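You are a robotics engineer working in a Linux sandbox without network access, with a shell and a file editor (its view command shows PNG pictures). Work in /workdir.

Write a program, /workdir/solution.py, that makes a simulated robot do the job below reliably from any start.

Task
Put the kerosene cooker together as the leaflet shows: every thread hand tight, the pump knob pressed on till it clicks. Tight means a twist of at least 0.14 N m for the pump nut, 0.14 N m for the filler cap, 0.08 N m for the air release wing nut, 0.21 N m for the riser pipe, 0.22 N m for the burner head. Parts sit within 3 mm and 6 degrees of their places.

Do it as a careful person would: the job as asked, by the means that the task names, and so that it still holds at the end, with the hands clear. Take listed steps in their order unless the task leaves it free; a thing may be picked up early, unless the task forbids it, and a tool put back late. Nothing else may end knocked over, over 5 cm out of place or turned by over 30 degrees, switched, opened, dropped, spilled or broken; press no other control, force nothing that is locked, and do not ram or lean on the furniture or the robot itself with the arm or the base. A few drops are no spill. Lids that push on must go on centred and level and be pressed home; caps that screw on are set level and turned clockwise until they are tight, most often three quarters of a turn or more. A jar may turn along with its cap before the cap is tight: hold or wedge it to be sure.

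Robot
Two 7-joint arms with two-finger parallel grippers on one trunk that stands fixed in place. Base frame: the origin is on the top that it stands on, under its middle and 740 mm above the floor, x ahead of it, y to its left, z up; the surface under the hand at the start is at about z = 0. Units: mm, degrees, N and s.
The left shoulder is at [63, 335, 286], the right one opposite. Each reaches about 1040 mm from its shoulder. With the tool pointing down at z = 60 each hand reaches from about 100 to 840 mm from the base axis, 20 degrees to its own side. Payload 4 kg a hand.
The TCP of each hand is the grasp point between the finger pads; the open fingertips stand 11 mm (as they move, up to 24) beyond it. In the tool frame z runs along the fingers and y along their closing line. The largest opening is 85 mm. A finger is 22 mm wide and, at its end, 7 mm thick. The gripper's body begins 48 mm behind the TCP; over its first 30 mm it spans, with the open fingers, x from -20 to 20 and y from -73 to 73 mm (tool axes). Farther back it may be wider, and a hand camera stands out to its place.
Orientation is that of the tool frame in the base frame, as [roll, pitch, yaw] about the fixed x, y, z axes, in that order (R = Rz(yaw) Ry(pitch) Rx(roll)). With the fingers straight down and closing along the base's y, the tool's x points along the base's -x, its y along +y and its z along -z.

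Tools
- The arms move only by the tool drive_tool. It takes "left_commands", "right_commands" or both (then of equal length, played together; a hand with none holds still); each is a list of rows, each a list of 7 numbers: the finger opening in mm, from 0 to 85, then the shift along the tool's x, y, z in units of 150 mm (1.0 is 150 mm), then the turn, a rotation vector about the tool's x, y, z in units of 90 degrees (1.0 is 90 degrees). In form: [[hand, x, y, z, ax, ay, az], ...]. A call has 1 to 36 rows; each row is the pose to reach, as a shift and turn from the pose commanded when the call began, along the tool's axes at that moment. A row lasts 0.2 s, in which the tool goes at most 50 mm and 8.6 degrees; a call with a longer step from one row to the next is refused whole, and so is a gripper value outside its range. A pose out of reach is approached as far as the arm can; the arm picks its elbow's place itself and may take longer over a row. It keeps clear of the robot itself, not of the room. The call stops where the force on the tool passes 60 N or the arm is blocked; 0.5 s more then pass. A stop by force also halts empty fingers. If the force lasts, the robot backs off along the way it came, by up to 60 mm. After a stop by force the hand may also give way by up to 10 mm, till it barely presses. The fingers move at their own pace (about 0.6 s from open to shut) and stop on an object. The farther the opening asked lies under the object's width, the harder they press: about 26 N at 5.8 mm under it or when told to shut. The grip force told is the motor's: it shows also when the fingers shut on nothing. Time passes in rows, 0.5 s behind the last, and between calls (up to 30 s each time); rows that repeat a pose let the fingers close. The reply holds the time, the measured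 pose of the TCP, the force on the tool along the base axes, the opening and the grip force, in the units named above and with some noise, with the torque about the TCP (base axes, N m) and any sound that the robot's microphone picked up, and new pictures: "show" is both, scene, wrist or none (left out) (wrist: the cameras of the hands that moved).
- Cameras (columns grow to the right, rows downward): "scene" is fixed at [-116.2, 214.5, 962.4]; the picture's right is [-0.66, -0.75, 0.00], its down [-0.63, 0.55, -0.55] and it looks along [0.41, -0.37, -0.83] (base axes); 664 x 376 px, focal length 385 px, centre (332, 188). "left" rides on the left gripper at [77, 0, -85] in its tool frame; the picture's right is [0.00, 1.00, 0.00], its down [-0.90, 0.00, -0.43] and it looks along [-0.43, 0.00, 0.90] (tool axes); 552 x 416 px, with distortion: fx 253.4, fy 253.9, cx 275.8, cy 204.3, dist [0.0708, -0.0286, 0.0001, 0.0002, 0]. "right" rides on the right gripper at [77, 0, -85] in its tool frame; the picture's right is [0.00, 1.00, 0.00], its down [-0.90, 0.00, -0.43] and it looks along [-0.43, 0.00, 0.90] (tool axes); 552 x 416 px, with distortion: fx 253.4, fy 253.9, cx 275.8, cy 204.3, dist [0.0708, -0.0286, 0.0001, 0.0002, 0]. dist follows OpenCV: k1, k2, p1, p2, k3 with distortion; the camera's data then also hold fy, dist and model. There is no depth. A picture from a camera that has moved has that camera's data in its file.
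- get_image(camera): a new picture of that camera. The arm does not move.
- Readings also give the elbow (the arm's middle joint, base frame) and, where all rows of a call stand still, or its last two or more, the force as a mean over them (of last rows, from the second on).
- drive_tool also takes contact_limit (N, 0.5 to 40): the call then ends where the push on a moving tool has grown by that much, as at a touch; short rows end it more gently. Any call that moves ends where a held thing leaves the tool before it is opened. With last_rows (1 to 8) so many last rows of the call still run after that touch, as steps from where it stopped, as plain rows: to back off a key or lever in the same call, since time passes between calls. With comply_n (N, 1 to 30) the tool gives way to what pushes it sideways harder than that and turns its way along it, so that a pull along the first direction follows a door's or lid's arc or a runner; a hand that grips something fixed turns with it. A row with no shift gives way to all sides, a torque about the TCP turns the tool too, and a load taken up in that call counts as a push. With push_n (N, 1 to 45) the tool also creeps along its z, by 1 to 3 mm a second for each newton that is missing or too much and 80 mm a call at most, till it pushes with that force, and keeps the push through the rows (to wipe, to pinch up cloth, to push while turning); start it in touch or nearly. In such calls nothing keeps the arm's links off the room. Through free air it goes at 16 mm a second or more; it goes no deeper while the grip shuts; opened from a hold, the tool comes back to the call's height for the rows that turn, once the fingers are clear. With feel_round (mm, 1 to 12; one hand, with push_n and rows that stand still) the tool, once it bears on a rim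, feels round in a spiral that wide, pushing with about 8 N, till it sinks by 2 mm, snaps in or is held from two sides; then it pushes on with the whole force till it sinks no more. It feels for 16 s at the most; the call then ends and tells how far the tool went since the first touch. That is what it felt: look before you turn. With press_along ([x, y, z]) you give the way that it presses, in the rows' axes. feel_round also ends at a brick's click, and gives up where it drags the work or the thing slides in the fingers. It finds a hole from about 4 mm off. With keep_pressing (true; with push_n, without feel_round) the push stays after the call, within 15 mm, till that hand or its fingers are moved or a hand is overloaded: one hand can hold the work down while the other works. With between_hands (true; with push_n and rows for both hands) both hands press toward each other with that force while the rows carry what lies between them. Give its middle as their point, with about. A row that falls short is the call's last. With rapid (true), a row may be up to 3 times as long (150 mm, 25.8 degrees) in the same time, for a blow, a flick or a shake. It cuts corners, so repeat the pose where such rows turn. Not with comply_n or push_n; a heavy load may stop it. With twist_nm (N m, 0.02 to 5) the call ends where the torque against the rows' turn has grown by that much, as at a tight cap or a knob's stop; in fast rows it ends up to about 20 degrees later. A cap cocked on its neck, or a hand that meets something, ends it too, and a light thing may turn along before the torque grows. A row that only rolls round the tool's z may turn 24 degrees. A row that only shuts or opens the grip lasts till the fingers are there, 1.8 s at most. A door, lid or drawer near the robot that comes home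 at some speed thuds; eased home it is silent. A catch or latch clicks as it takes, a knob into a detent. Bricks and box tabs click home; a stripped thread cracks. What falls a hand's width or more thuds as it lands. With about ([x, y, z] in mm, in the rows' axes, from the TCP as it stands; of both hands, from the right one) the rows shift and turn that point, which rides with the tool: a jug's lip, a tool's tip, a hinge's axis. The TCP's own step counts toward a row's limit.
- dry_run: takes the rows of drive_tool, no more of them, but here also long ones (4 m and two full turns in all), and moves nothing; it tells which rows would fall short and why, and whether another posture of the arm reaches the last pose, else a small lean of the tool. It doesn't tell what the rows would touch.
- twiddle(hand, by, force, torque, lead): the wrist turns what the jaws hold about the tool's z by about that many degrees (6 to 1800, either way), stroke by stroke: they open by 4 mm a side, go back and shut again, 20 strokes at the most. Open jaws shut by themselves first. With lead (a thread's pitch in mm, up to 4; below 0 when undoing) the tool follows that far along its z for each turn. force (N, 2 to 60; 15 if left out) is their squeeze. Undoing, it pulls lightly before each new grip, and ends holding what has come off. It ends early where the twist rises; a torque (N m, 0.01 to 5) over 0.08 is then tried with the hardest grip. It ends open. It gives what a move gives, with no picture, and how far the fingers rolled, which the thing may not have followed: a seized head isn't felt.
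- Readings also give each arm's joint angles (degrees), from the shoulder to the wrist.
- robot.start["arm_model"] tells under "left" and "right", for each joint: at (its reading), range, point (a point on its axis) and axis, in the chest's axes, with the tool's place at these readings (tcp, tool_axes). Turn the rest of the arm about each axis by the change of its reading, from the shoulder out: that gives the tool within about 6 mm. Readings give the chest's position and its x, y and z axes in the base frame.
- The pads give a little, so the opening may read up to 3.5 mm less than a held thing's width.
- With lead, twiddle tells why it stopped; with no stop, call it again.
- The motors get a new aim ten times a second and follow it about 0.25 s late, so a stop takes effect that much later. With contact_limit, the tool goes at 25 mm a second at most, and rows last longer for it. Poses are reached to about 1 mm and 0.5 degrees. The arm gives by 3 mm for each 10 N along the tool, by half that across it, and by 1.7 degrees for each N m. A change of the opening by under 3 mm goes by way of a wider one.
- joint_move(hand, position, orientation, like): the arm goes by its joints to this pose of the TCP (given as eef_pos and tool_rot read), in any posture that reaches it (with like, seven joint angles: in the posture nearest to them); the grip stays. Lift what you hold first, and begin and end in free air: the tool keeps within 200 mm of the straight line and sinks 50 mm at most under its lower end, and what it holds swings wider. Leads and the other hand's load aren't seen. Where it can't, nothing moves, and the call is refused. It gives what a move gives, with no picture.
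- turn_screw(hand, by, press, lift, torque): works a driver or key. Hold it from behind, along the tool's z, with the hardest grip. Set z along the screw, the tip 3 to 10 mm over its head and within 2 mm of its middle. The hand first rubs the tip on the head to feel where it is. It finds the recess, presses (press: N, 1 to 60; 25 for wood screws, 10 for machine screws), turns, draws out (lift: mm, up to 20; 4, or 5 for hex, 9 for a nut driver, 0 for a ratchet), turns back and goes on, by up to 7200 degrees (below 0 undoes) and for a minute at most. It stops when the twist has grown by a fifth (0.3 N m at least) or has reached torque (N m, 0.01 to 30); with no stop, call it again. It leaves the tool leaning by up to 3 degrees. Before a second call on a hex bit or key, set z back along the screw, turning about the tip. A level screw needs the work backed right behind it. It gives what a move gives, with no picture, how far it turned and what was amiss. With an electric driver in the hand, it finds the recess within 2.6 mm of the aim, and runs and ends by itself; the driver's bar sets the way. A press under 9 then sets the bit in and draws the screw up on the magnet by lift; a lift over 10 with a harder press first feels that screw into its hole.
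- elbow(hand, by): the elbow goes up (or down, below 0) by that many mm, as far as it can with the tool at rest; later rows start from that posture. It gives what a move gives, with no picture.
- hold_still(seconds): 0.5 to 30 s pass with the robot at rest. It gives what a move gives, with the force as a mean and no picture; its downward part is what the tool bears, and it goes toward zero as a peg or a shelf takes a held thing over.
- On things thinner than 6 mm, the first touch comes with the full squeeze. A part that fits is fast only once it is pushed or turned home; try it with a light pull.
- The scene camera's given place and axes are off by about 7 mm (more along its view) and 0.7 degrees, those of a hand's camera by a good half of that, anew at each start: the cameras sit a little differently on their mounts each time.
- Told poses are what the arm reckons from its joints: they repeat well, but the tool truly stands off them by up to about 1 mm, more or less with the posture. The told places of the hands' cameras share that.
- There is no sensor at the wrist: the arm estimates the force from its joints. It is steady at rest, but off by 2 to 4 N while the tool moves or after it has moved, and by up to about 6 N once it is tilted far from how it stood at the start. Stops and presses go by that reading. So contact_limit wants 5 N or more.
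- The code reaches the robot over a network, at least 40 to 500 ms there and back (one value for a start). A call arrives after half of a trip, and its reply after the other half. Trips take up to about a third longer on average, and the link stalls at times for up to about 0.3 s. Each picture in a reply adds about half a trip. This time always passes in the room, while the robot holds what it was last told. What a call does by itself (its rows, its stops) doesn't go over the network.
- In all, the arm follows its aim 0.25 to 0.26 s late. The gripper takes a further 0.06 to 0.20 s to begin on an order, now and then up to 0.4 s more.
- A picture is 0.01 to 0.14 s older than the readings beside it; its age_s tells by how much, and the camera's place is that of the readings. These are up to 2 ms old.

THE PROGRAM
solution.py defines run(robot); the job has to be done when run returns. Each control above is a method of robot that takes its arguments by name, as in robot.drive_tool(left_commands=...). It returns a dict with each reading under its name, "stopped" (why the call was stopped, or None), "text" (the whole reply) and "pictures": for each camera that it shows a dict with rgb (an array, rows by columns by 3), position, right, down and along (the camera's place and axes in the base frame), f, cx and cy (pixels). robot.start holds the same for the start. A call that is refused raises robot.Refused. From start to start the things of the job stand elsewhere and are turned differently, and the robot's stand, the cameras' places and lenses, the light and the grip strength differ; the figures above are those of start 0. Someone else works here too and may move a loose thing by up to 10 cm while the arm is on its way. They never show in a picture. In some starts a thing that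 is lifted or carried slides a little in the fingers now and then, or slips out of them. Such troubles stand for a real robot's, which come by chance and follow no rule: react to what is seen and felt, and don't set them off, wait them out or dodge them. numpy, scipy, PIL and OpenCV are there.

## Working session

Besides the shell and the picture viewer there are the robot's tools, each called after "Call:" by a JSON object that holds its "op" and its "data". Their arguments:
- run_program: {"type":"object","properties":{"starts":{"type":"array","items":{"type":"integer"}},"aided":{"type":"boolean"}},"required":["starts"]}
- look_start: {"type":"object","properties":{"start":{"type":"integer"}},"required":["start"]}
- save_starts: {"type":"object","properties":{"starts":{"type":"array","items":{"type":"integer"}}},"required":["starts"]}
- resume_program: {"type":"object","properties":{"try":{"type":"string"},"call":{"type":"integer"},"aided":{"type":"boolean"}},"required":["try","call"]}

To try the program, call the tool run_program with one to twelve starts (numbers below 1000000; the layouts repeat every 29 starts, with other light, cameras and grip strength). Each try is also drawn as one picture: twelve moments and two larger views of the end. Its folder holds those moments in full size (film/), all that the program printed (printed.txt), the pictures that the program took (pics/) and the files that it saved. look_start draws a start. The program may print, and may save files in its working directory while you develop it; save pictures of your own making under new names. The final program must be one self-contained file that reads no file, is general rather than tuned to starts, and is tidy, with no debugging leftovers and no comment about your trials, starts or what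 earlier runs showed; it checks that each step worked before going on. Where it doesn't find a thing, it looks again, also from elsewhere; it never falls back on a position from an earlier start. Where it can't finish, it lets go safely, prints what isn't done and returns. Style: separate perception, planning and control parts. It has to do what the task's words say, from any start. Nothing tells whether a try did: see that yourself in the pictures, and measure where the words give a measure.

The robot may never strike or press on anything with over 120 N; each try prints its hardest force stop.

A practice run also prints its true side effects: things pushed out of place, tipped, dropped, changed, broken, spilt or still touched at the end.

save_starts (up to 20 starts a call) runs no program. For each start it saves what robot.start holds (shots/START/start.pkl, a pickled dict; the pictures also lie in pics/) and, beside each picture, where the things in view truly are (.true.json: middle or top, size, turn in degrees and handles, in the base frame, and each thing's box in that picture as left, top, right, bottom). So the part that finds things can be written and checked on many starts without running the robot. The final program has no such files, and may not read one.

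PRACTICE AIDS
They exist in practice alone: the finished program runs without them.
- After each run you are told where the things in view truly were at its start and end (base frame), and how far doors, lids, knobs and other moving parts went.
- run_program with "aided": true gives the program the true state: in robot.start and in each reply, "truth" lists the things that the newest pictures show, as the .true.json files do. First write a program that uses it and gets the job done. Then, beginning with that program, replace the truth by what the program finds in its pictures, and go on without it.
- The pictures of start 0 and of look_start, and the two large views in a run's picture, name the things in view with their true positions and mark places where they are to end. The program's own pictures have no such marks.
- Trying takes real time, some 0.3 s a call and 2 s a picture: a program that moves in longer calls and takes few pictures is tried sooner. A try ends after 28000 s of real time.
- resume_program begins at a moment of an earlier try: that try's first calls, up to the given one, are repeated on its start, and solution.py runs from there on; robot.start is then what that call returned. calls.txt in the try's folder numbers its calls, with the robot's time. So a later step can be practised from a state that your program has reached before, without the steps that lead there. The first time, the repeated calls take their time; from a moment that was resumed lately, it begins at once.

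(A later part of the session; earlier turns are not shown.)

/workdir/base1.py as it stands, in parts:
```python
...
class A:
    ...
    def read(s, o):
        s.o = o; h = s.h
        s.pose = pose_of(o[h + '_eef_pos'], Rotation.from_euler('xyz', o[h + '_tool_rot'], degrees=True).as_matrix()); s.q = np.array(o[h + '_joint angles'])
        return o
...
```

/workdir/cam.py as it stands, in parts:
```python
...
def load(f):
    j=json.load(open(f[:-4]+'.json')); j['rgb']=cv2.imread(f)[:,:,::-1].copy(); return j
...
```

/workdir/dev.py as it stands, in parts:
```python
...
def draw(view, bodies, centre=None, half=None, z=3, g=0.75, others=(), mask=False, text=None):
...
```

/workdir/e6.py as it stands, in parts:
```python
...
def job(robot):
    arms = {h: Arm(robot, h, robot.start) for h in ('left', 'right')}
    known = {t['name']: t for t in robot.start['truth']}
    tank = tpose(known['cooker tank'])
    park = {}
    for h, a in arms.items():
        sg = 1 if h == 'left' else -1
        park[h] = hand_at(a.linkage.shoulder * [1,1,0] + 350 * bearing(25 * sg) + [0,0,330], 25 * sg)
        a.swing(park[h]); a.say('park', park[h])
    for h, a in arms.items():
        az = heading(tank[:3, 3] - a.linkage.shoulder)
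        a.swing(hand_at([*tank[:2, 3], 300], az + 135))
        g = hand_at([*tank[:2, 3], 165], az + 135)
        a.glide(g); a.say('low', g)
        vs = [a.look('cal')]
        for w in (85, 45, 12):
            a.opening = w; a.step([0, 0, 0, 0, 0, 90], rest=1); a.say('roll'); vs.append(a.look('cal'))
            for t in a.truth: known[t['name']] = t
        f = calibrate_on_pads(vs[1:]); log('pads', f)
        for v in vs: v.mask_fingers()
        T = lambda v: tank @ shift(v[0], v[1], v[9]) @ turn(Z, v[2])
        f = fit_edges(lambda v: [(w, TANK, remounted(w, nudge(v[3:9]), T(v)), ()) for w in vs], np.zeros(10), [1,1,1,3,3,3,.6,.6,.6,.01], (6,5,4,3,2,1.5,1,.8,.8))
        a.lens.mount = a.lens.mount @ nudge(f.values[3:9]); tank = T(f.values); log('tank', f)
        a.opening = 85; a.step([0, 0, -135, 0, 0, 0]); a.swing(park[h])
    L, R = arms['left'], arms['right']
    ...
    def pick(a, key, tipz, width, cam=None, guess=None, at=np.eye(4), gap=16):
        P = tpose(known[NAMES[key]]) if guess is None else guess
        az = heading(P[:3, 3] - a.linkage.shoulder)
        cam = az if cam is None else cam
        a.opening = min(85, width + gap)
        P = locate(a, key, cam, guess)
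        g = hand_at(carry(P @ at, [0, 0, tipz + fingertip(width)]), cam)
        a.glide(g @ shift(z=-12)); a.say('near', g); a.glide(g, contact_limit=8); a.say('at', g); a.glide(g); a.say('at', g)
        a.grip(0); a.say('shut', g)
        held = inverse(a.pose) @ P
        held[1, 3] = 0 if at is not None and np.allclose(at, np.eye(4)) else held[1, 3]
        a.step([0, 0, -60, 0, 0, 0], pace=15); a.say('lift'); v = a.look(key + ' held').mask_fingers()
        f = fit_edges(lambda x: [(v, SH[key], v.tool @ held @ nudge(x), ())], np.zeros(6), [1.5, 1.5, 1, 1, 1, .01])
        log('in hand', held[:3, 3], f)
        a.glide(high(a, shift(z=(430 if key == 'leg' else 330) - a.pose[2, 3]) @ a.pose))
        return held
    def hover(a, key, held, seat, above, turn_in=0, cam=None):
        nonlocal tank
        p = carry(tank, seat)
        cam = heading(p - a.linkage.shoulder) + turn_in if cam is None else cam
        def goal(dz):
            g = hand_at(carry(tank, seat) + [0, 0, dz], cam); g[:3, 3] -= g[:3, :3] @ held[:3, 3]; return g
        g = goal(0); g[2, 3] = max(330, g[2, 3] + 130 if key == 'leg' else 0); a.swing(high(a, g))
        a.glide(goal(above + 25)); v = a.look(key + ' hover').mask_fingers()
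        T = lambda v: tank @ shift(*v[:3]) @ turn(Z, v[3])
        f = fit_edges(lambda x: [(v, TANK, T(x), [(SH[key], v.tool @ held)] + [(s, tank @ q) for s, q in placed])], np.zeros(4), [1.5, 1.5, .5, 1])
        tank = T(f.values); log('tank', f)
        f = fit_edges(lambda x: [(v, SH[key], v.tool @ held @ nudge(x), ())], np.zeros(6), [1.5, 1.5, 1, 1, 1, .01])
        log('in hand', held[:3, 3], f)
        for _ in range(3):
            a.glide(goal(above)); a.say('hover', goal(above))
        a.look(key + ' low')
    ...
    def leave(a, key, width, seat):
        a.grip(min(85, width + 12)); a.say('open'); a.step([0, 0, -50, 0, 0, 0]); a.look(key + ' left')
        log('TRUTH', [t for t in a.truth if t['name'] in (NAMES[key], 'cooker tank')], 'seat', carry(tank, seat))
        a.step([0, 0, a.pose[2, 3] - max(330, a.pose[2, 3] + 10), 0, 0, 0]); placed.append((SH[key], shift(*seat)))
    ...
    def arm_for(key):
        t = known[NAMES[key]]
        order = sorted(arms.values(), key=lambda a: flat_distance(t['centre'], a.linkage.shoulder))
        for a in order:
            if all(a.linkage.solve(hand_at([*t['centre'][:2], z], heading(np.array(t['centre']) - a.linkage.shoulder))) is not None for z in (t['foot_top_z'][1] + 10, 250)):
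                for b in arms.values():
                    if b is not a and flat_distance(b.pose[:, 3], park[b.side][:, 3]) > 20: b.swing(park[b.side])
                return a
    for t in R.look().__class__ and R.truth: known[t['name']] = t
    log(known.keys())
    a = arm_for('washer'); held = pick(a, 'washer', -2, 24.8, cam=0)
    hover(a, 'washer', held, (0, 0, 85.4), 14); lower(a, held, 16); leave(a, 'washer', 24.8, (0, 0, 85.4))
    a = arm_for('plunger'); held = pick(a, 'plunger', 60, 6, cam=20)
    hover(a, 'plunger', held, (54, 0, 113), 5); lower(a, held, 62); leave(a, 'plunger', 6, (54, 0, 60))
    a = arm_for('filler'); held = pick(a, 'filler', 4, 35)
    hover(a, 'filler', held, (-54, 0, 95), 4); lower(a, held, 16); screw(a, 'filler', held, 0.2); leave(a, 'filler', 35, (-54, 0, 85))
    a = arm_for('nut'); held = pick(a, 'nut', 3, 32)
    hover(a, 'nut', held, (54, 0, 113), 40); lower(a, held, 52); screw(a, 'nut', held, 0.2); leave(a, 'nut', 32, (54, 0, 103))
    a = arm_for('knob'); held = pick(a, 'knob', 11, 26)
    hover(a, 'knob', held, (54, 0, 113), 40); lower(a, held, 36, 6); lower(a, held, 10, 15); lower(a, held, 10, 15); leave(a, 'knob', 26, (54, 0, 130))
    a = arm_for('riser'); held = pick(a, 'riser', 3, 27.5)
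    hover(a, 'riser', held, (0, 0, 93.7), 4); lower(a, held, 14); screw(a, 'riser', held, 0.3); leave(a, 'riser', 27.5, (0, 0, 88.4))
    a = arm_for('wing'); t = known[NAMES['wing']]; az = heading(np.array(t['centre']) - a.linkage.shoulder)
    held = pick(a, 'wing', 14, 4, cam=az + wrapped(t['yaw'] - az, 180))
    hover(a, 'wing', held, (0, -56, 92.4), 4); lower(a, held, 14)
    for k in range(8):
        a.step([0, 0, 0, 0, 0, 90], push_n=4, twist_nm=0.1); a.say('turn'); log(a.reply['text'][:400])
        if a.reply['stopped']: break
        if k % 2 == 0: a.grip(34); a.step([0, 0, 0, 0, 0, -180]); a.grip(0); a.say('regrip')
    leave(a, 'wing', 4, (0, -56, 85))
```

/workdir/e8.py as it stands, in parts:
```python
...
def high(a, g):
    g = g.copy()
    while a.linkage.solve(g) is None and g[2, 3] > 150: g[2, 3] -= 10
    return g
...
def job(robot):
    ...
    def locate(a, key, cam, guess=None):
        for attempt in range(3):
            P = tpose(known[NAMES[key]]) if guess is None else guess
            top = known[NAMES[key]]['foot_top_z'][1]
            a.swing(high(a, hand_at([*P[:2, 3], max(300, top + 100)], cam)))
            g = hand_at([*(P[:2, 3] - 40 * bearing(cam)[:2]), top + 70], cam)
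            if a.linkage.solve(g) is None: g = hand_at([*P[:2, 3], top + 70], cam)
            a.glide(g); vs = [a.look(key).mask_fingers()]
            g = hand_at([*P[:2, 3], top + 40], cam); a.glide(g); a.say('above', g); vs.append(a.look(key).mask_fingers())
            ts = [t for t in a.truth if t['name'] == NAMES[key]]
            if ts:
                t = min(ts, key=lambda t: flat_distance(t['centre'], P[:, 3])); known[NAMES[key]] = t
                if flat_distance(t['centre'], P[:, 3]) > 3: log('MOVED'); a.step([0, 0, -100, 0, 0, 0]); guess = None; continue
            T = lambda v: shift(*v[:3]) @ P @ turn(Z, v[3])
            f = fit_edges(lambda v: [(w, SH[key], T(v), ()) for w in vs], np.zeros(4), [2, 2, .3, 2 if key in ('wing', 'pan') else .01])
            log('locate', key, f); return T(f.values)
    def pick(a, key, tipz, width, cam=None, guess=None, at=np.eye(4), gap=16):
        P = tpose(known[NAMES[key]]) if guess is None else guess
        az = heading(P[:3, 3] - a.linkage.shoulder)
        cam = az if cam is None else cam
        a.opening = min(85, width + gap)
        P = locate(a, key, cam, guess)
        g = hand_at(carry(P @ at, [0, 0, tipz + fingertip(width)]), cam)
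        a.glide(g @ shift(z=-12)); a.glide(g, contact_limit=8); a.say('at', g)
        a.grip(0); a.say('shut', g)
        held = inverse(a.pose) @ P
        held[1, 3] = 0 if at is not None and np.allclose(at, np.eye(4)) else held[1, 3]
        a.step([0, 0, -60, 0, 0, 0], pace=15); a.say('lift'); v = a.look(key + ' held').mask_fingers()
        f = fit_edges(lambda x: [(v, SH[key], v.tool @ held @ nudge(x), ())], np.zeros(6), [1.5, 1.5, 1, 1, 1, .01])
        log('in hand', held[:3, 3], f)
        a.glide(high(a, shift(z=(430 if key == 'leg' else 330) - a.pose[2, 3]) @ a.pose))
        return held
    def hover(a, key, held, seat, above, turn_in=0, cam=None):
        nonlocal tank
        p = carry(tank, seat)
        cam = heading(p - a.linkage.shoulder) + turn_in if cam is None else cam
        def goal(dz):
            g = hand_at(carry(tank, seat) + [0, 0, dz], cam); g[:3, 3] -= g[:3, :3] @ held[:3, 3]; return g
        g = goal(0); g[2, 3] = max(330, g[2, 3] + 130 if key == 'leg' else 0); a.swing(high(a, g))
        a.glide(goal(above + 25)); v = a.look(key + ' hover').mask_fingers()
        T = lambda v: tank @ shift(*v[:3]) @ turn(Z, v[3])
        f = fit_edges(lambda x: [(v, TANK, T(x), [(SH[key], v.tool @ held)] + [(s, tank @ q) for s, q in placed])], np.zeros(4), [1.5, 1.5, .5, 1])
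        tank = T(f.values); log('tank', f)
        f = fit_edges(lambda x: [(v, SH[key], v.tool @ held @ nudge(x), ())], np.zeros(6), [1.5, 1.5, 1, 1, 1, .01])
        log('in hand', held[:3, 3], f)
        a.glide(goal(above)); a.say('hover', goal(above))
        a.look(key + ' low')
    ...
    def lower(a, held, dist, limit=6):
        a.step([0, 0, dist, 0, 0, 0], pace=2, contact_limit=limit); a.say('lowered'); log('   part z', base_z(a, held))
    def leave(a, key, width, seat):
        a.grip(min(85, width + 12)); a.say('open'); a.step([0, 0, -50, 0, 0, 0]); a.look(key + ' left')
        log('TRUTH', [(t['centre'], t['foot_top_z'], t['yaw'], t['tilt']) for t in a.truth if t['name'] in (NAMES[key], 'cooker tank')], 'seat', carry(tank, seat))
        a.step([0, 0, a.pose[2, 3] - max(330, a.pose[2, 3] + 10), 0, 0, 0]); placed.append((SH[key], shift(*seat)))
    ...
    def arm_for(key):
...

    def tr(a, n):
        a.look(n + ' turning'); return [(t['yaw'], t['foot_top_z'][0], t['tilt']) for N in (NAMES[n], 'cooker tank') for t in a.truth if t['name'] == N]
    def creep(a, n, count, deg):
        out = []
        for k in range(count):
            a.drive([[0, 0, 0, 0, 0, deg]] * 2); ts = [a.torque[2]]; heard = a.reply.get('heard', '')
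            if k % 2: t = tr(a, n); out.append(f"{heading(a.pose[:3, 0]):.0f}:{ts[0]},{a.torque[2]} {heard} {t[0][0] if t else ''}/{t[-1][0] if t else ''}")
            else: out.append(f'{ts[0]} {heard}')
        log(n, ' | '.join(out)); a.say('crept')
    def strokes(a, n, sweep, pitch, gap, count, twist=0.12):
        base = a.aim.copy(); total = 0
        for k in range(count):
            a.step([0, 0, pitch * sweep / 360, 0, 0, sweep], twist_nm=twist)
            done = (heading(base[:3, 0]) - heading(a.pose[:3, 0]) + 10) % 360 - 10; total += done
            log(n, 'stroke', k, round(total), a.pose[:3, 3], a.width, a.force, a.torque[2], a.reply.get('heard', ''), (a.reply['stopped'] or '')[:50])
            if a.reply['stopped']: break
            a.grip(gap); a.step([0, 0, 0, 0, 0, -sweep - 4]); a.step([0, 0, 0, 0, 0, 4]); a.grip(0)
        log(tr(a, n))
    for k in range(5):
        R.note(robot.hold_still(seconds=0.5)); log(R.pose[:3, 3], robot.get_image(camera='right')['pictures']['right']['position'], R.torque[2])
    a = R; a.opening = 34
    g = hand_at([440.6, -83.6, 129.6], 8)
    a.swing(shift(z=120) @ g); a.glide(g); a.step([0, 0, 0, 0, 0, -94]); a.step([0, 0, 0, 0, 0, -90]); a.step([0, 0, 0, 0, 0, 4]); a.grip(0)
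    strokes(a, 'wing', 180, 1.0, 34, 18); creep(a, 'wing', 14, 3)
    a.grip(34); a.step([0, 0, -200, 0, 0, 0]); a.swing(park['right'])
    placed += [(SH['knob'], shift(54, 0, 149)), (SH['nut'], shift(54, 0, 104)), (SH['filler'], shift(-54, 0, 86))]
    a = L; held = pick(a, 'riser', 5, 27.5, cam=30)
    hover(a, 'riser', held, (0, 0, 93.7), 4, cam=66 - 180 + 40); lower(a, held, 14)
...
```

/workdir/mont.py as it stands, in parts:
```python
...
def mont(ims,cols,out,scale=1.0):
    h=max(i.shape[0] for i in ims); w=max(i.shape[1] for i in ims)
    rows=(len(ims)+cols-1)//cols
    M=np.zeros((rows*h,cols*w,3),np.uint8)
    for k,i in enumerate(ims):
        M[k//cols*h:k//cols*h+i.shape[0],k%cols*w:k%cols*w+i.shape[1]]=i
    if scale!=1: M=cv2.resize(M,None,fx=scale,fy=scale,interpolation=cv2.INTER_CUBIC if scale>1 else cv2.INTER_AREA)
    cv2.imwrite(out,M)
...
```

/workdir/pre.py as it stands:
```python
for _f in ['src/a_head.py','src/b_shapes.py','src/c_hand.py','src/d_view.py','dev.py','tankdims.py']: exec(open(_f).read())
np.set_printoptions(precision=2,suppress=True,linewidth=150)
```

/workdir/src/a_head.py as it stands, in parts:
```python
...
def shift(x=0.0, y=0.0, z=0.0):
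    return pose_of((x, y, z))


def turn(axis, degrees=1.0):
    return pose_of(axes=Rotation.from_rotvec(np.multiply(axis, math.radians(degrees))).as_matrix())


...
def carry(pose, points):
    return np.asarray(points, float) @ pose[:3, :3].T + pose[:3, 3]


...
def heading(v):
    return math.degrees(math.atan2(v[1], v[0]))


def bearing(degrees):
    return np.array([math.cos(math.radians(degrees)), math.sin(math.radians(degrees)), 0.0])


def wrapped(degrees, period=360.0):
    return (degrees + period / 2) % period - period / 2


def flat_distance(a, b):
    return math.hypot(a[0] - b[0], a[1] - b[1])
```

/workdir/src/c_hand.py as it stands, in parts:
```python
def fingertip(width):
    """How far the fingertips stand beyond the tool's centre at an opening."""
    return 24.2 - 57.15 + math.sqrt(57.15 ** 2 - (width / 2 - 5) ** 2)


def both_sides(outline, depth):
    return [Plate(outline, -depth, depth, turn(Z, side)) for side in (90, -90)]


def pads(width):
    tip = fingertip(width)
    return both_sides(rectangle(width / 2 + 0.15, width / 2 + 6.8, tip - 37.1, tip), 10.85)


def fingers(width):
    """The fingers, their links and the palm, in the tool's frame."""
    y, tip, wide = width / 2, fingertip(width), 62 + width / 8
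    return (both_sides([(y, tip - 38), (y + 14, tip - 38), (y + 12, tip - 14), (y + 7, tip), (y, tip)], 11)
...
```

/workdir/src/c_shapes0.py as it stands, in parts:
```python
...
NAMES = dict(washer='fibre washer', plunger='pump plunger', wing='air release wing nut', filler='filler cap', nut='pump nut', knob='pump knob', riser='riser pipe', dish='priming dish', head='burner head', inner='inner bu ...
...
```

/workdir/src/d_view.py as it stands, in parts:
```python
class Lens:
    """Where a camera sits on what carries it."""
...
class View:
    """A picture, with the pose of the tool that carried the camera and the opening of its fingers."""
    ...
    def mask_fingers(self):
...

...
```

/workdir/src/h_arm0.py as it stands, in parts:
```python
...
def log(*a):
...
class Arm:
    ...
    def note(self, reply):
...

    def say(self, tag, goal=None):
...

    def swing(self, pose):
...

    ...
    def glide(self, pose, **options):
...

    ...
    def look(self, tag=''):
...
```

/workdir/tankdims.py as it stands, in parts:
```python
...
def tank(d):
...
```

```bash
cd /workdir; python - <<'E'
s=open('e6.py').read()
s=s[:s.index("    for t in R.look()")]
s=s.replace("log('TRUTH', [t for t in a.truth if t['name'] in (NAMES[key], 'cooker tank')], 'seat', carry(tank, seat))","log('TRUTH', [(t['centre'], t['foot_top_z'], t['yaw'], t['tilt']) for t in a.truth if t['name'] in (NAMES[key], 'cooker tank')], 'seat', carry(tank, seat))")
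s=s.replace("        for _ in range(3):\n            a.glide(goal(above)); a.say('hover', goal(above))","        a.glide(goal(above))")
s=s.replace("a.glide(g @ shift(z=-12)); a.say('near', g); a.glide(g, contact_limit=8); a.say('at', g); a.glide(g); a.say('at', g)","a.glide(g @ shift(z=-12)); a.glide(g, contact_limit=8)")
s=s.replace("a.say('above', g); ","").replace("a.say('lift'); ","").replace("a.say('open'); ","").replace("a.say('roll'); ","").replace("; a.say('low', g)","").replace("; a.say('park', park[h])","")
s=s.replace("log('tank', f)","log('tank', f.values)").replace("log('in hand', held[:3, 3], f)","log('in hand', held[:3, 3], f.values, round(f.support, 2))").replace("log('locate', key, f)","log('locate', key, f.values, round(f.support, 2))")
e=open('e8.py').read()
s+=e[e.index("    def tr(a, n):"):e.index("    for k in range(5):\n        R.note")]
s=s.replace("            log(n, 'stroke', k,","            if k == 0 or a.reply['stopped']: log(n, 'stroke', k,")
s+='''
    a = arm_for('washer'); held = pick(a, 'washer', -2, 24.8, cam=0)
    hover(a, 'washer', held, (0, 0, 85.4), 14); lower(a, held, 16); leave(a, 'washer', 24.8, (0, 0, 85.4))
    a = arm_for('riser'); held = pick(a, 'riser', 4, 27.5)
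    hover(a, 'riser', held, (0, 0, 93.7), 4, turn_in=90); lower(a, held, 14)
    strokes(a, 'riser', 180, 1.25, 34, 16); creep(a, 'riser', 12, 3); leave(a, 'riser', 27.5, (0, 0, 88.4))
    a = arm_for('dish'); held = pick(a, 'dish', 2, 52)
    hover(a, 'dish', held, (0, 0, 152), 5); lower(a, held, 22); leave(a, 'dish', 52, (0, 0, 139.4))
    a = arm_for('head'); held = pick(a, 'head', 32, 50)
    hover(a, 'head', held, (0, 0, 152), 5, turn_in=90); lower(a, held, 20)
    strokes(a, 'head', 180, 1.25, 57, 16); creep(a, 'head', 12, 3); leave(a, 'head', 50, (0, 0, 141.4))
    a = arm_for('inner'); held = pick(a, 'inner', 9, 27)
    hover(a, 'inner', held, (0, 0, 194), 5); lower(a, held, 25); leave(a, 'inner', 27, (0, 0, 180))
    a = arm_for('outer'); held = pick(a, 'outer', 12, 42)
    hover(a, 'outer', held, (0, 0, 203), 5); lower(a, held, 35); leave(a, 'outer', 42, (0, 0, 180))
    R.swing(park['right']); a = L
    legs = [t for t in robot.start['truth'] if t['name'] == 'cooker leg']
    az0 = heading(tank[:3, 3] - a.linkage.shoulder)
    for k, t in zip(sorted(range(4), key=lambda k: -flat_distance(carry(tank, 97 * bearing(45 + 90 * k)), a.linkage.shoulder)), legs):
        known['cooker leg'] = t; az = heading(np.array(t['centre']) - a.linkage.shoulder)
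        held = pick(a, 'leg', 155, 12, cam=az + wrapped(t['yaw'] - az, 180), gap=14)
        seat = 97 * bearing(45 + 90 * k) + [0, 0, 75]
        hover(a, 'leg', held, seat, 5); lower(a, held, 70); leave(a, 'leg', 12, seat - [0, 0, 55])
        a.glide(high(a, shift(z=80) @ a.aim))
    t = known['pan support']; az = heading(np.array(t['centre']) - a.linkage.shoulder); cam = az + wrapped(t['yaw'] - az, 90)
    at = turn(Z, cam - t['yaw']) @ shift(x=-56)
    held = pick(a, 'pan', 8, 4, cam=cam, at=at); a.note(robot.hold_still(seconds=2)); a.say('weight')
    a.glide(high(a, shift(z=70) @ a.aim))
    ty = heading(tank[:3, 0])
    hover(a, 'pan', held, (0, 0, 222), 12, cam=az0 + wrapped(ty - az0, 90)); lower(a, held, 32); leave(a, 'pan', 4, (0, 0, 205))
'''
open('e10.py','w').write(s)
E
cat src/a_head.py src/b_shapes.py src/c_hand.py src/c_shapes0.py src/d_view.py src/e_calib.py src/f_kin.py src/h_arm0.py e10.py > solution.py; python -c "exec(open('solution.py').read())"; rm -f log.txt
```

```text
(no output)
```

Call:
{"op": "run_program", "data": {"starts": [4], "aided": true}}

```text
start 4: the program ran to its end; ended at 491 s after 314 calls; force stops 0; side effects: none; picture: runs/013_start4/film.png
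truly, at the start (base frame, mm): cooker tank middle [404.0, 20.0, 57.0], turned 166.0 degrees; fibre washer middle [219.0, -237.0, 18.0], turned -90.0 degrees; priming dish middle [308.0, -156.0, 7.0], turned 43.0 degrees; inner burner cap middle [370.0, -392.0, 19.0], turned 36.0 degrees; outer burner cap middle [343.0, -538.0, 15.0], turned 162.0 degrees; cooker leg middle [195.0, 326.0, 106.0], turned -89.0 degrees; cooker leg middle [196.0, 274.0, 106.0], turned -89.0 degrees; cooker leg middle [197.0, 222.0, 106.0], turned -89.0 degrees; cooker leg middle [198.0, 170.0, 106.0], turned -89.0 degrees; pan support middle [385.0, 268.0, 11.0], turned -93.0 degrees; pump nut middle [141.0, -528.0, 8.0], turned 131.0 degrees; pump knob middle [393.0, -511.0, 13.0], turned -37.0 degrees; air release wing nut middle [233.0, -107.0, 14.0], turned 25.0 degrees; riser pipe middle [416.0, -139.0, 32.0], turned 147.0 degrees; burner head middle [354.0, -310.0, 34.0], turned 40.0 degrees; cooker leaflet middle [695.0, 40.0, 133.0], turned -82.0 degrees
truly, at the end (base frame, mm): cooker tank middle [404.0, 19.0, 57.0], turned 166.0 degrees; pump plunger middle [199.0, 118.0, 46.0], turned -89.0 degrees; priming dish middle [403.0, 19.0, 149.0], turned -150.0 degrees; outer burner cap middle [404.0, 19.0, 204.0], turned -115.0 degrees; cooker leg middle [454.0, -64.0, 130.0], turned -45.0 degrees; cooker leg middle [487.0, 69.0, 130.0], turned -27.0 degrees; cooker leg middle [321.0, -30.0, 130.0], turned -48.0 degrees; cooker leg middle [354.0, 103.0, 130.0], turned -37.0 degrees; pan support middle [403.0, 19.0, 227.0], turned -104.0 degrees; pump nut middle [141.0, -528.0, 8.0], turned 131.0 degrees; pump knob middle [393.0, -511.0, 13.0], turned -37.0 degrees; filler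 cap middle [175.0, 44.0, 9.0], turned 124.0 degrees; air release wing nut middle [233.0, -107.0, 14.0], turned 25.0 degrees; riser pipe middle [404.0, 19.0, 124.0], turned -33.0 degrees; burner head middle [404.0, 19.0, 176.0], turned 139.0 degrees; parts board middle [328.0, -319.0, 8.0], turned -90.0 degrees
```

```bash
cd /workdir; sed 's/array//g; s/Fit(values=//; s/spread=.*//; s/stopped in row/STOP/' runs/013_start4/log.txt | cut -c1-260
```

```text
pads ([ 0.63,  0.06, -0.95, -0.08, -0.13,  0.11]), support=0.6292272873259274, count=990, 
tank [-0.19  0.03 -0.02  0.02 -0.88  0.64 -0.15  0.    0.03  0.  ]
pads ([ 1.06,  0.22,  0.07, -0.3 , -0.37,  0.04]), support=0.648450374620399, count=1080, 
tank [ 0.26  0.19  0.05 -0.11 -1.51  0.62 -0.41  0.08 -0.    0.  ]
locate washer [0.05 0.03 0.02 0.  ] 0.69
shut 83.2 l [ 219.3 -236.9   38. ] hd 0 err [0.25 0.07 0.27] [-0.1  0.1  0.1] w 24.8 37.0 F [0.9 1.3 1.8] [-0.24  0.04  0.05] [ 74  53  -1  74   1  53 -75]  
in hand [-0.21  0.   21.98] [ 0.02  1.02  0.17 -0.51 -0.06  0.  ] 0.54
tank [-0.23 -0.06 -0.05 -0.04]
in hand [-0.21  0.   21.98] [-0.51 -1.06  0.33  0.02 -0.07  0.  ] 0.4
lowered 98.4 l [404.9  19.2 109.7] hd -42  w 24.3 37.2 F [0.4 1.3 2.9] [-0.2   0.03  0.07] [41 34 -1 99  1 47 -1] STOP 8 (left hand): the force on the tool changed  
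   part z 87.71511175594743
TRUTH [([404.0, 20.0, 57.0], [0.0, 113.0], 166.0, 0), ([405.0, 20.0, 88.0], [86.0, 89.0], -152.0, 0)] seat [404.12  19.8   85.35]
locate riser [-0.96 -0.39 -0.09  0.  ] 0.75
shut 116.9 r [ 414.8 -139.6   27.3] hd 28 err [-0.24 -0.21 -0.13] [ 0.   -0.   -0.12] w 27.5 36.6 F [0.7 0.2 1.2] [0.02 0.18 0.02] [ 28  38   0 115   0  27   0]  
in hand [ 0.31  0.   27.39] [ 0.03 -0.06  0.61  0.71 -0.45  0.  ] 0.49
tank [ 0.41  0.53 -0.25  0.11]
in hand [ 0.31  0.   27.39] [-1.02 -0.99  0.36 -0.04  0.3   0.  ] 0.47
lowered 132.3 r [403.4  18.9 120.9] hd 135  w 26.7 36.7 F [0.  0.  1.3] [ 0.15 -0.11 -0.16] [44 36 -2 93  2 51 88] STOP 5 (right hand): the force on the tool changed 
   part z 93.50745255113787
riser stroke 0 30 [403.3  18.9 120.8] 26.7 [0.5 0.1 1.5] 0.0  STOP 6 (right hand): the torque grew by 
[(-148.0, 93.0, 0), (166.0, 0.0, 0)]
riser -0.06  | 100:0.02,0.01  -154.0/166.0 | -0.03  | 94:0.03,0.01  -160.0/166.0 | 0.0  | 88:0.0,-0.02  -166.0/166.0 | -0.02  | 82:0.14,0.11  -172.0/166.0 | 0.03  | 76:-0.05,-0.03  -178.0/166.0 | 0.15  | 70:0.06,0.06  177.0/166.0
crept 151.8 r [403.2  18.9 120.6] hd 70  w 26.7 37.0 F [0.1 0.  1.4] [0.1  0.13 0.06] [ 54  36  13  94 -10  52  33]  
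TRUTH [([404.0, 19.0, 57.0], [0.0, 113.0], 166.0, 0), ([404.0, 19.0, 125.0], [93.0, 156.0], 177.0, 0)] seat [403.6   19.39  88.11]
locate dish [-1.23 -0.47 -0.05 -0.  ] 0.67
shut 166.8 r [ 309.2 -155.9   28.2] hd 35 err [2.43 0.57 6.05] [-0.43 -0.79 -0.16] w 51.3 36.6 F [ 1.9 -1.3 16.3] [-0.39  0.   -0.02] [ 36  32   1 134   0  14  -1]  
in hand [-2.51  0.   28.22] [ 0.2  -0.   -1.43 -0.12 -0.94  0.  ] 0.66
tank [ 0.23  1.04 -0.   -0.05]
in hand [-2.51  0.   28.22] [ 0.25 -0.14 -1.45 -0.35 -0.78  0.  ] 0.66
lowered 179.9 r [405.   20.2 171.3] hd 45  w 50.5 34.0 F [ 0.8 -1.1  1.7] [0.28 0.18 0.02] [44 32 -2 89  1 59 -1] STOP 10 (right hand): the force on the tool change 
   part z 143.0888500914047
TRUTH [([404.0, 19.0, 57.0], [0.0, 113.0], 166.0, 0), ([405.0, 20.0, 150.0], [143.0, 156.0], 60.0, 0)] seat [403.12  18.43 139.1 ]
locate head [-0.99  1.54 -0.02  0.  ] 0.25
shut 194.1 r [ 352.5 -308.2   60.7] hd 4 err [-0.51  0.26  0.13] [-0.11  0.09  0.09] w 49.1 36.9 F [-0.9  0.4  0.8] [0.27 0.03 0.1 ] [  4  26   0 134   0  21   0]  
in hand [ 0.58  0.   52.72] [-0.42  0.03 -0.77 -0.47 -0.2  -0.  ] 0.39
tank [-0.41 -0.54 -0.18 -0.01]
in hand [ 0.58  0.   52.72] [-0.08 -0.15 -0.16 -0.31  0.07  0.  ] 0.29
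lowered 208.5 r [404.7  18.5 208.7] hd 135  w 49.1 36.6 F [ 0.3 -0.7  1.4] [-0.05  0.01  0.19] [44 30 -2 86  2 65 89] STOP 3 (right hand): the force on the tool changed 
   part z 155.9814953899658
head stroke 0 180 [404.3  18.5 207.5] 49.1 [ 0.5  0.2 -0.5] -0.04  
head stroke 1 353 [403.1  19.5 207.5] 48.9 [-1.   0.   0.5] -0.02  STOP 23 (right hand): the torque grew by
[(166.0, 0.0, 0)]
head -0.04  | -44:0.11,0.11  166.0/166.0 | 0.28  | -50:0.02,0.01  166.0/166.0 | -0.02  | -56:-0.15,-0.17  166.0/166.0 | -0.06  | -62:-0.07,-0.05  166.0/166.0 | -0.02  | -68:-0.08,-0.06  166.0/166.0 | -0.04  | -74:-0.09,-0.1  166.0/166.0
crept 245.2 r [403.4  19.7 207.3] hd -74  w 48.9 36.5 F [ 0.6 -0.6  1.5] [ 0.05  0.13 -0.1 ] [  21   36  -42   85   25   69 -140]  
TRUTH [([404.0, 19.0, 57.0], [0.0, 113.0], 166.0, 0)] seat [403.65  18.86 140.93]
MOVED
locate inner [-1.14  0.07 -0.12  0.  ] 0.76
shut 272.4 r [ 367.6 -388.1   40.3] hd -11 err [-0.26 -0.17 -0.14] [0.12 0.08 0.09] w 26.7 37.2 F [ 1.7 -1.4  1.4] [0.26 0.17 0.05] [-12  31  -1 131   1  18  -1]  
in hand [ 0.27  0.   32.42] [-0.55  0.16 -0.6   0.33  0.41 -0.  ] 0.78
tank [0.46 0.84 0.18 0.09]
in hand [ 0.27  0.   32.42] [-0.18 -0.33 -0.77 -0.18 -0.02  0.  ] 0.57
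lowered 285.4 r [403.1  18.4 221.8] hd 45  w 26.7 36.6 F [0.2 0.6 2.2] [0.06 0.13 0.16] [44 28 -2 85  1 66 -1] STOP 8 (right hand): the force on the tool changed 
   part z 189.37833993032143
TRUTH [([404.0, 19.0, 57.0], [0.0, 113.0], 166.0, 0), ([404.0, 19.0, 200.0], [190.0, 211.0], 93.0, 0)] seat [403.    18.16 179.71]
locate outer [-0.48  0.64 -0.06  0.  ] 0.56
shut 301.9 r [ 342.1 -537.1   34. ] hd -36 err [-0.42  0.26  0.14] [ 0.02 -0.14 -0.01] w 41.6 37.2 F [-0.5  0.   1.4] [0.04 0.   0.06] [-36  34   0 125   0  22   1]  
in hand [ 0.43  0.   34.06] [ 1.16 -0.22 -1.08  0.48  1.46 -0.  ] 0.85
tank [ 0.16  0.02  0.26 -0.02]
in hand [ 0.43  0.   34.06] [ 1.14 -0.23 -1.07  0.39  1.42  0.  ] 0.81
lowered 316.5 r [403.4  19.  229.1] hd 45  w 41.3 36.0 F [-0.3  0.3  0.8] [ 0.15  0.04 -0.04] [44 28 -2 84  1 68 -1] STOP 10 (right hand): the force on the tool change 
   part z 195.04366301617875
TRUTH [([404.0, 19.0, 57.0], [0.0, 113.0], 166.0, 0), ([404.0, 19.0, 204.0], [190.0, 219.0], -115.0, 0)] seat [402.84  18.18 179.96]
locate leg [ 0.11 -0.31 -0.02  0.  ] 0.62
shut 336.3 l [195.1 325.4 185.4] hd -89 err [-0.01 -0.29  0.23] [-0.1  0.1 -0. ] w 11.9 36.6 F [2.5 1.7 0.2] [-0.29  0.14  0.12] [  4 -15   2 144   1  51  87]  
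in hand [ -0.61   0.   179.42] [-0.36  0.2   0.06  0.11  0.01  0.  ] 0.67
tank [-0.26 -1.96  0.   -0.02]
in hand [ -0.61   0.   179.42] [-0.7  -0.27 -0.18 -0.14 -0.04  0.  ] 0.71
lowered 355.3 l [454.3 -63.9 209.2] hd -45  w 11.9 36.8 F [0.4 0.1 1.8] [-0.1  -0.08  0.24] [44 38 -1 70  1 72  0] STOP 28 (left hand): the force on the tool changed 
   part z 29.782920538840727
TRUTH [([404.0, 19.0, 57.0], [0.0, 113.0], 166.0, 0), ([454.0, -64.0, 130.0], [30.0, 229.0], -45.0, 0), ([196.0, 274.0, 106.0], [6.0, 205.0], -89.0, 0), ([197.0, 222.0, 106.0], [6.0, 205.0], -89.0, 0), ([198.0, 170.0, 106.0], [6.0, 205.0], -89.0, 0)] seat [453
locate leg [ 0.24 -0.03 -0.02  0.  ] 0.64
shut 372.5 l [195.6 274.1 185.5] hd -89 err [-0.64  0.13  0.33] [ 0.1 -0.1 -0. ] w 11.9 36.7 F [1.2 0.6 1.2] [-0.17  0.08  0.19] [ 24 -13   1 143   0  50  66]  
in hand [  0.45   0.   179.52] [-0.79 -0.05 -0.29  0.12 -0.05  0.  ] 0.71
tank [ 0.5   1.1   0.04 -0.38]
in hand [  0.45   0.   179.52] [ 0.41 -0.06  0.09  0.2   0.06 -0.  ] 0.74
lowered 390.5 l [485.8  69.3 209.4] hd -31  w 11.9 36.8 F [ 2.5 -0.6  0.6] [-0.05  0.21  0.11] [31 30 -1 84  1 66 -1] STOP 28 (left hand): the force on the tool changed 
   part z 29.88371993428376
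TRUTH [([404.0, 19.0, 57.0], [0.0, 113.0], 166.0, 0), ([454.0, -64.0, 130.0], [30.0, 229.0], -45.0, 0), ([487.0, 69.0, 130.0], [30.0, 229.0], -27.0, 0), ([197.0, 222.0, 106.0], [6.0, 205.0], -89.0, 0), ([198.0, 170.0, 106.0], [6.0, 205.0], -89.0, 0)] seat [486
locate leg [ 0.21  0.1  -0.02  0.  ] 0.62
shut 406.6 l [196.9 222.1 185.2] hd -89 err [-0.31  0.    0.03] [ 0.1 -0.1 -0.1] w 11.9 36.5 F [ 0.3 -0.4 -0.2] [-0.03 -0.07  0.07] [ 38  -8   0 140   0  49  51]  
in hand [  0.32   0.   179.22] [-0.81 -0.12 -0.37  0.12  0.06  0.  ] 0.72
tank [-0.57 -0.52  0.05  0.16]
in hand [  0.32   0.   179.22] [-1.2  -0.06 -0.59  0.1   0.3   0.  ] 0.81
lowered 423.6 l [320.1 -30.3 209.5] hd -54  w 11.9 36.8 F [1.  1.1 3.7] [-0.3   0.1   0.07] [54 24 -1 95  1 61  0] STOP 27 (left hand): the force on the tool changed 
   part z 30.279374694072942
TRUTH [([404.0, 19.0, 57.0], [0.0, 113.0], 166.0, 0), ([454.0, -64.0, 130.0], [30.0, 229.0], -45.0, 0), ([487.0, 69.0, 130.0], [30.0, 229.0], -27.0, 0), ([321.0, -30.0, 130.0], [30.0, 229.0], -48.0, 0), ([198.0, 170.0, 106.0], [6.0, 205.0], -89.0, 0)] seat [32
locate leg [ 0.15  0.24 -0.03  0.  ] 0.63
shut 438.9 l [197.8 170.9 185.6] hd -89 err [-0.35  0.66  0.44] [ 0.2 -0.1 -0.1] w 11.9 36.8 F [0.9 0.5 0.5] [-0.05 -0.1   0.21] [ 47  -3  -2 135   0  48  40]  
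in hand [  1.29   0.   179.62] [-0.93  0.12 -0.42  0.18  0.04  0.  ] 0.77
tank [0.31 0.26 0.19 0.01]
in hand [  1.29   0.   179.62] [-0.95 -0.2  -0.34  0.07  0.27  0.  ] 0.77
lowered 455.6 l [352.6 102.8 209.2] hd -38  w 11.9 36.7 F [1.4 0.2 0.5] [-0.06  0.12  0.27] [ 37  15  -1 108   0  56   0] STOP 28 (left hand): the force on the tool changed 
   part z 29.576650720992916
TRUTH [([404.0, 19.0, 57.0], [0.0, 113.0], 166.0, 0), ([454.0, -64.0, 130.0], [30.0, 229.0], -45.0, 0), ([487.0, 69.0, 130.0], [30.0, 229.0], -27.0, 0), ([321.0, -30.0, 130.0], [30.0, 229.0], -48.0, 0), ([354.0, 103.0, 130.0], [30.0, 229.0], -37.0, 0)] seat [3
locate pan [ 0.4  -0.52  0.75  0.24] 0.63
shut 470.5 l [329.6 270.6  32.9] hd -3 err [0.14 0.43 0.03] [0.01 0.1  0.1 ] w 4.1 33.3 F [ 2.2 -0.4  2.1] [-0.07  0.17  0.06] [ 12  30   0 138   0  12 -10]  
in hand [55.94  0.3  32.05] [-0.45 -0.12  0.   -0.16 -0.33 -0.  ] 0.57
weight 477.5 l [328.6 270.1 330.1] hd -3  w 4.1 34.2 F [ 0.   0.6 -4.2] [-0.15  0.04  0.04] [ 11  -4  -1 106   0  78  -9]  
tank [-0.28 -0.17  0.29  0.2 ]
in hand [55.94  0.3  32.05] [-0.25 -0.05  0.06 -0.19 -0.18 -0.  ] 0.55
lowered 487.2 l [349.   33.1 248.9] hd -14  w 4.1 33.4 F [ 2.1 -0.6 -2.6] [0.04 0.3  0.09] [ 46  18   0  96   0  66 -32] STOP 12 (left hand): the force on the tool changed 
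   part z 216.94688995859505
TRUTH [([404.0, 19.0, 57.0], [0.0, 113.0], 166.0, 0), ([403.0, 19.0, 227.0], [216.0, 238.0], -104.0, 0)] seat [403.45  19.36 205.54]
```

```bash
cd /workdir; cat > f2.py <<'E'
exec(open('pre.py').read()); exec(open('src/c_shapes0.py').read())
def views(run,tag):
    out=[]
    for s in pickle.load(open(f'runs/{run}/shots.pkl','rb')):
        if s['tag']==tag:
            v=View(s['picture'],Lens(s['mount']),s['tool'],s['width']).mask_fingers(); v.truth=s['truth']; out.append(v)
    return out
if __name__=='__main__':
    ims=[]
    for run,tag,c in [('013_start4','washer low',None),('009_start14','plunger left',(390,-61,90)),('009_start14','plunger held',None),('013_start4','riser',None),('013_start4','riser left',(404,19,130)),('013_start4','head',None),('013_start4','head held',None),('013_start4','head left',(404,19,175)),('013_start4','inner left',(404,19,195)),('013_start4','outer left',(404,19,200)),('013_start4','leg low',None),('013_start4','pan left',None),('009_start14','wing low',None),('009_start14','nut low',None),('009_start14','knob left',(411,-11,150))]:
        v=views(run,tag)[-1]; k=tag.split()[0]
        if c is None:
            t=[t for t in v.truth if t['name']==NAMES[k]]; c=min((x['centre'] for x in t),key=lambda c:np.linalg.norm(c-v.tool[:3,3])) if t else carry(v.tool,[0,0,40])
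        ims.append(draw(v,[],c,64,3,.65,text=tag))
    mont(ims,5,'tmp/m1.png')
E
python f2.py
```

```text
(no output)
```

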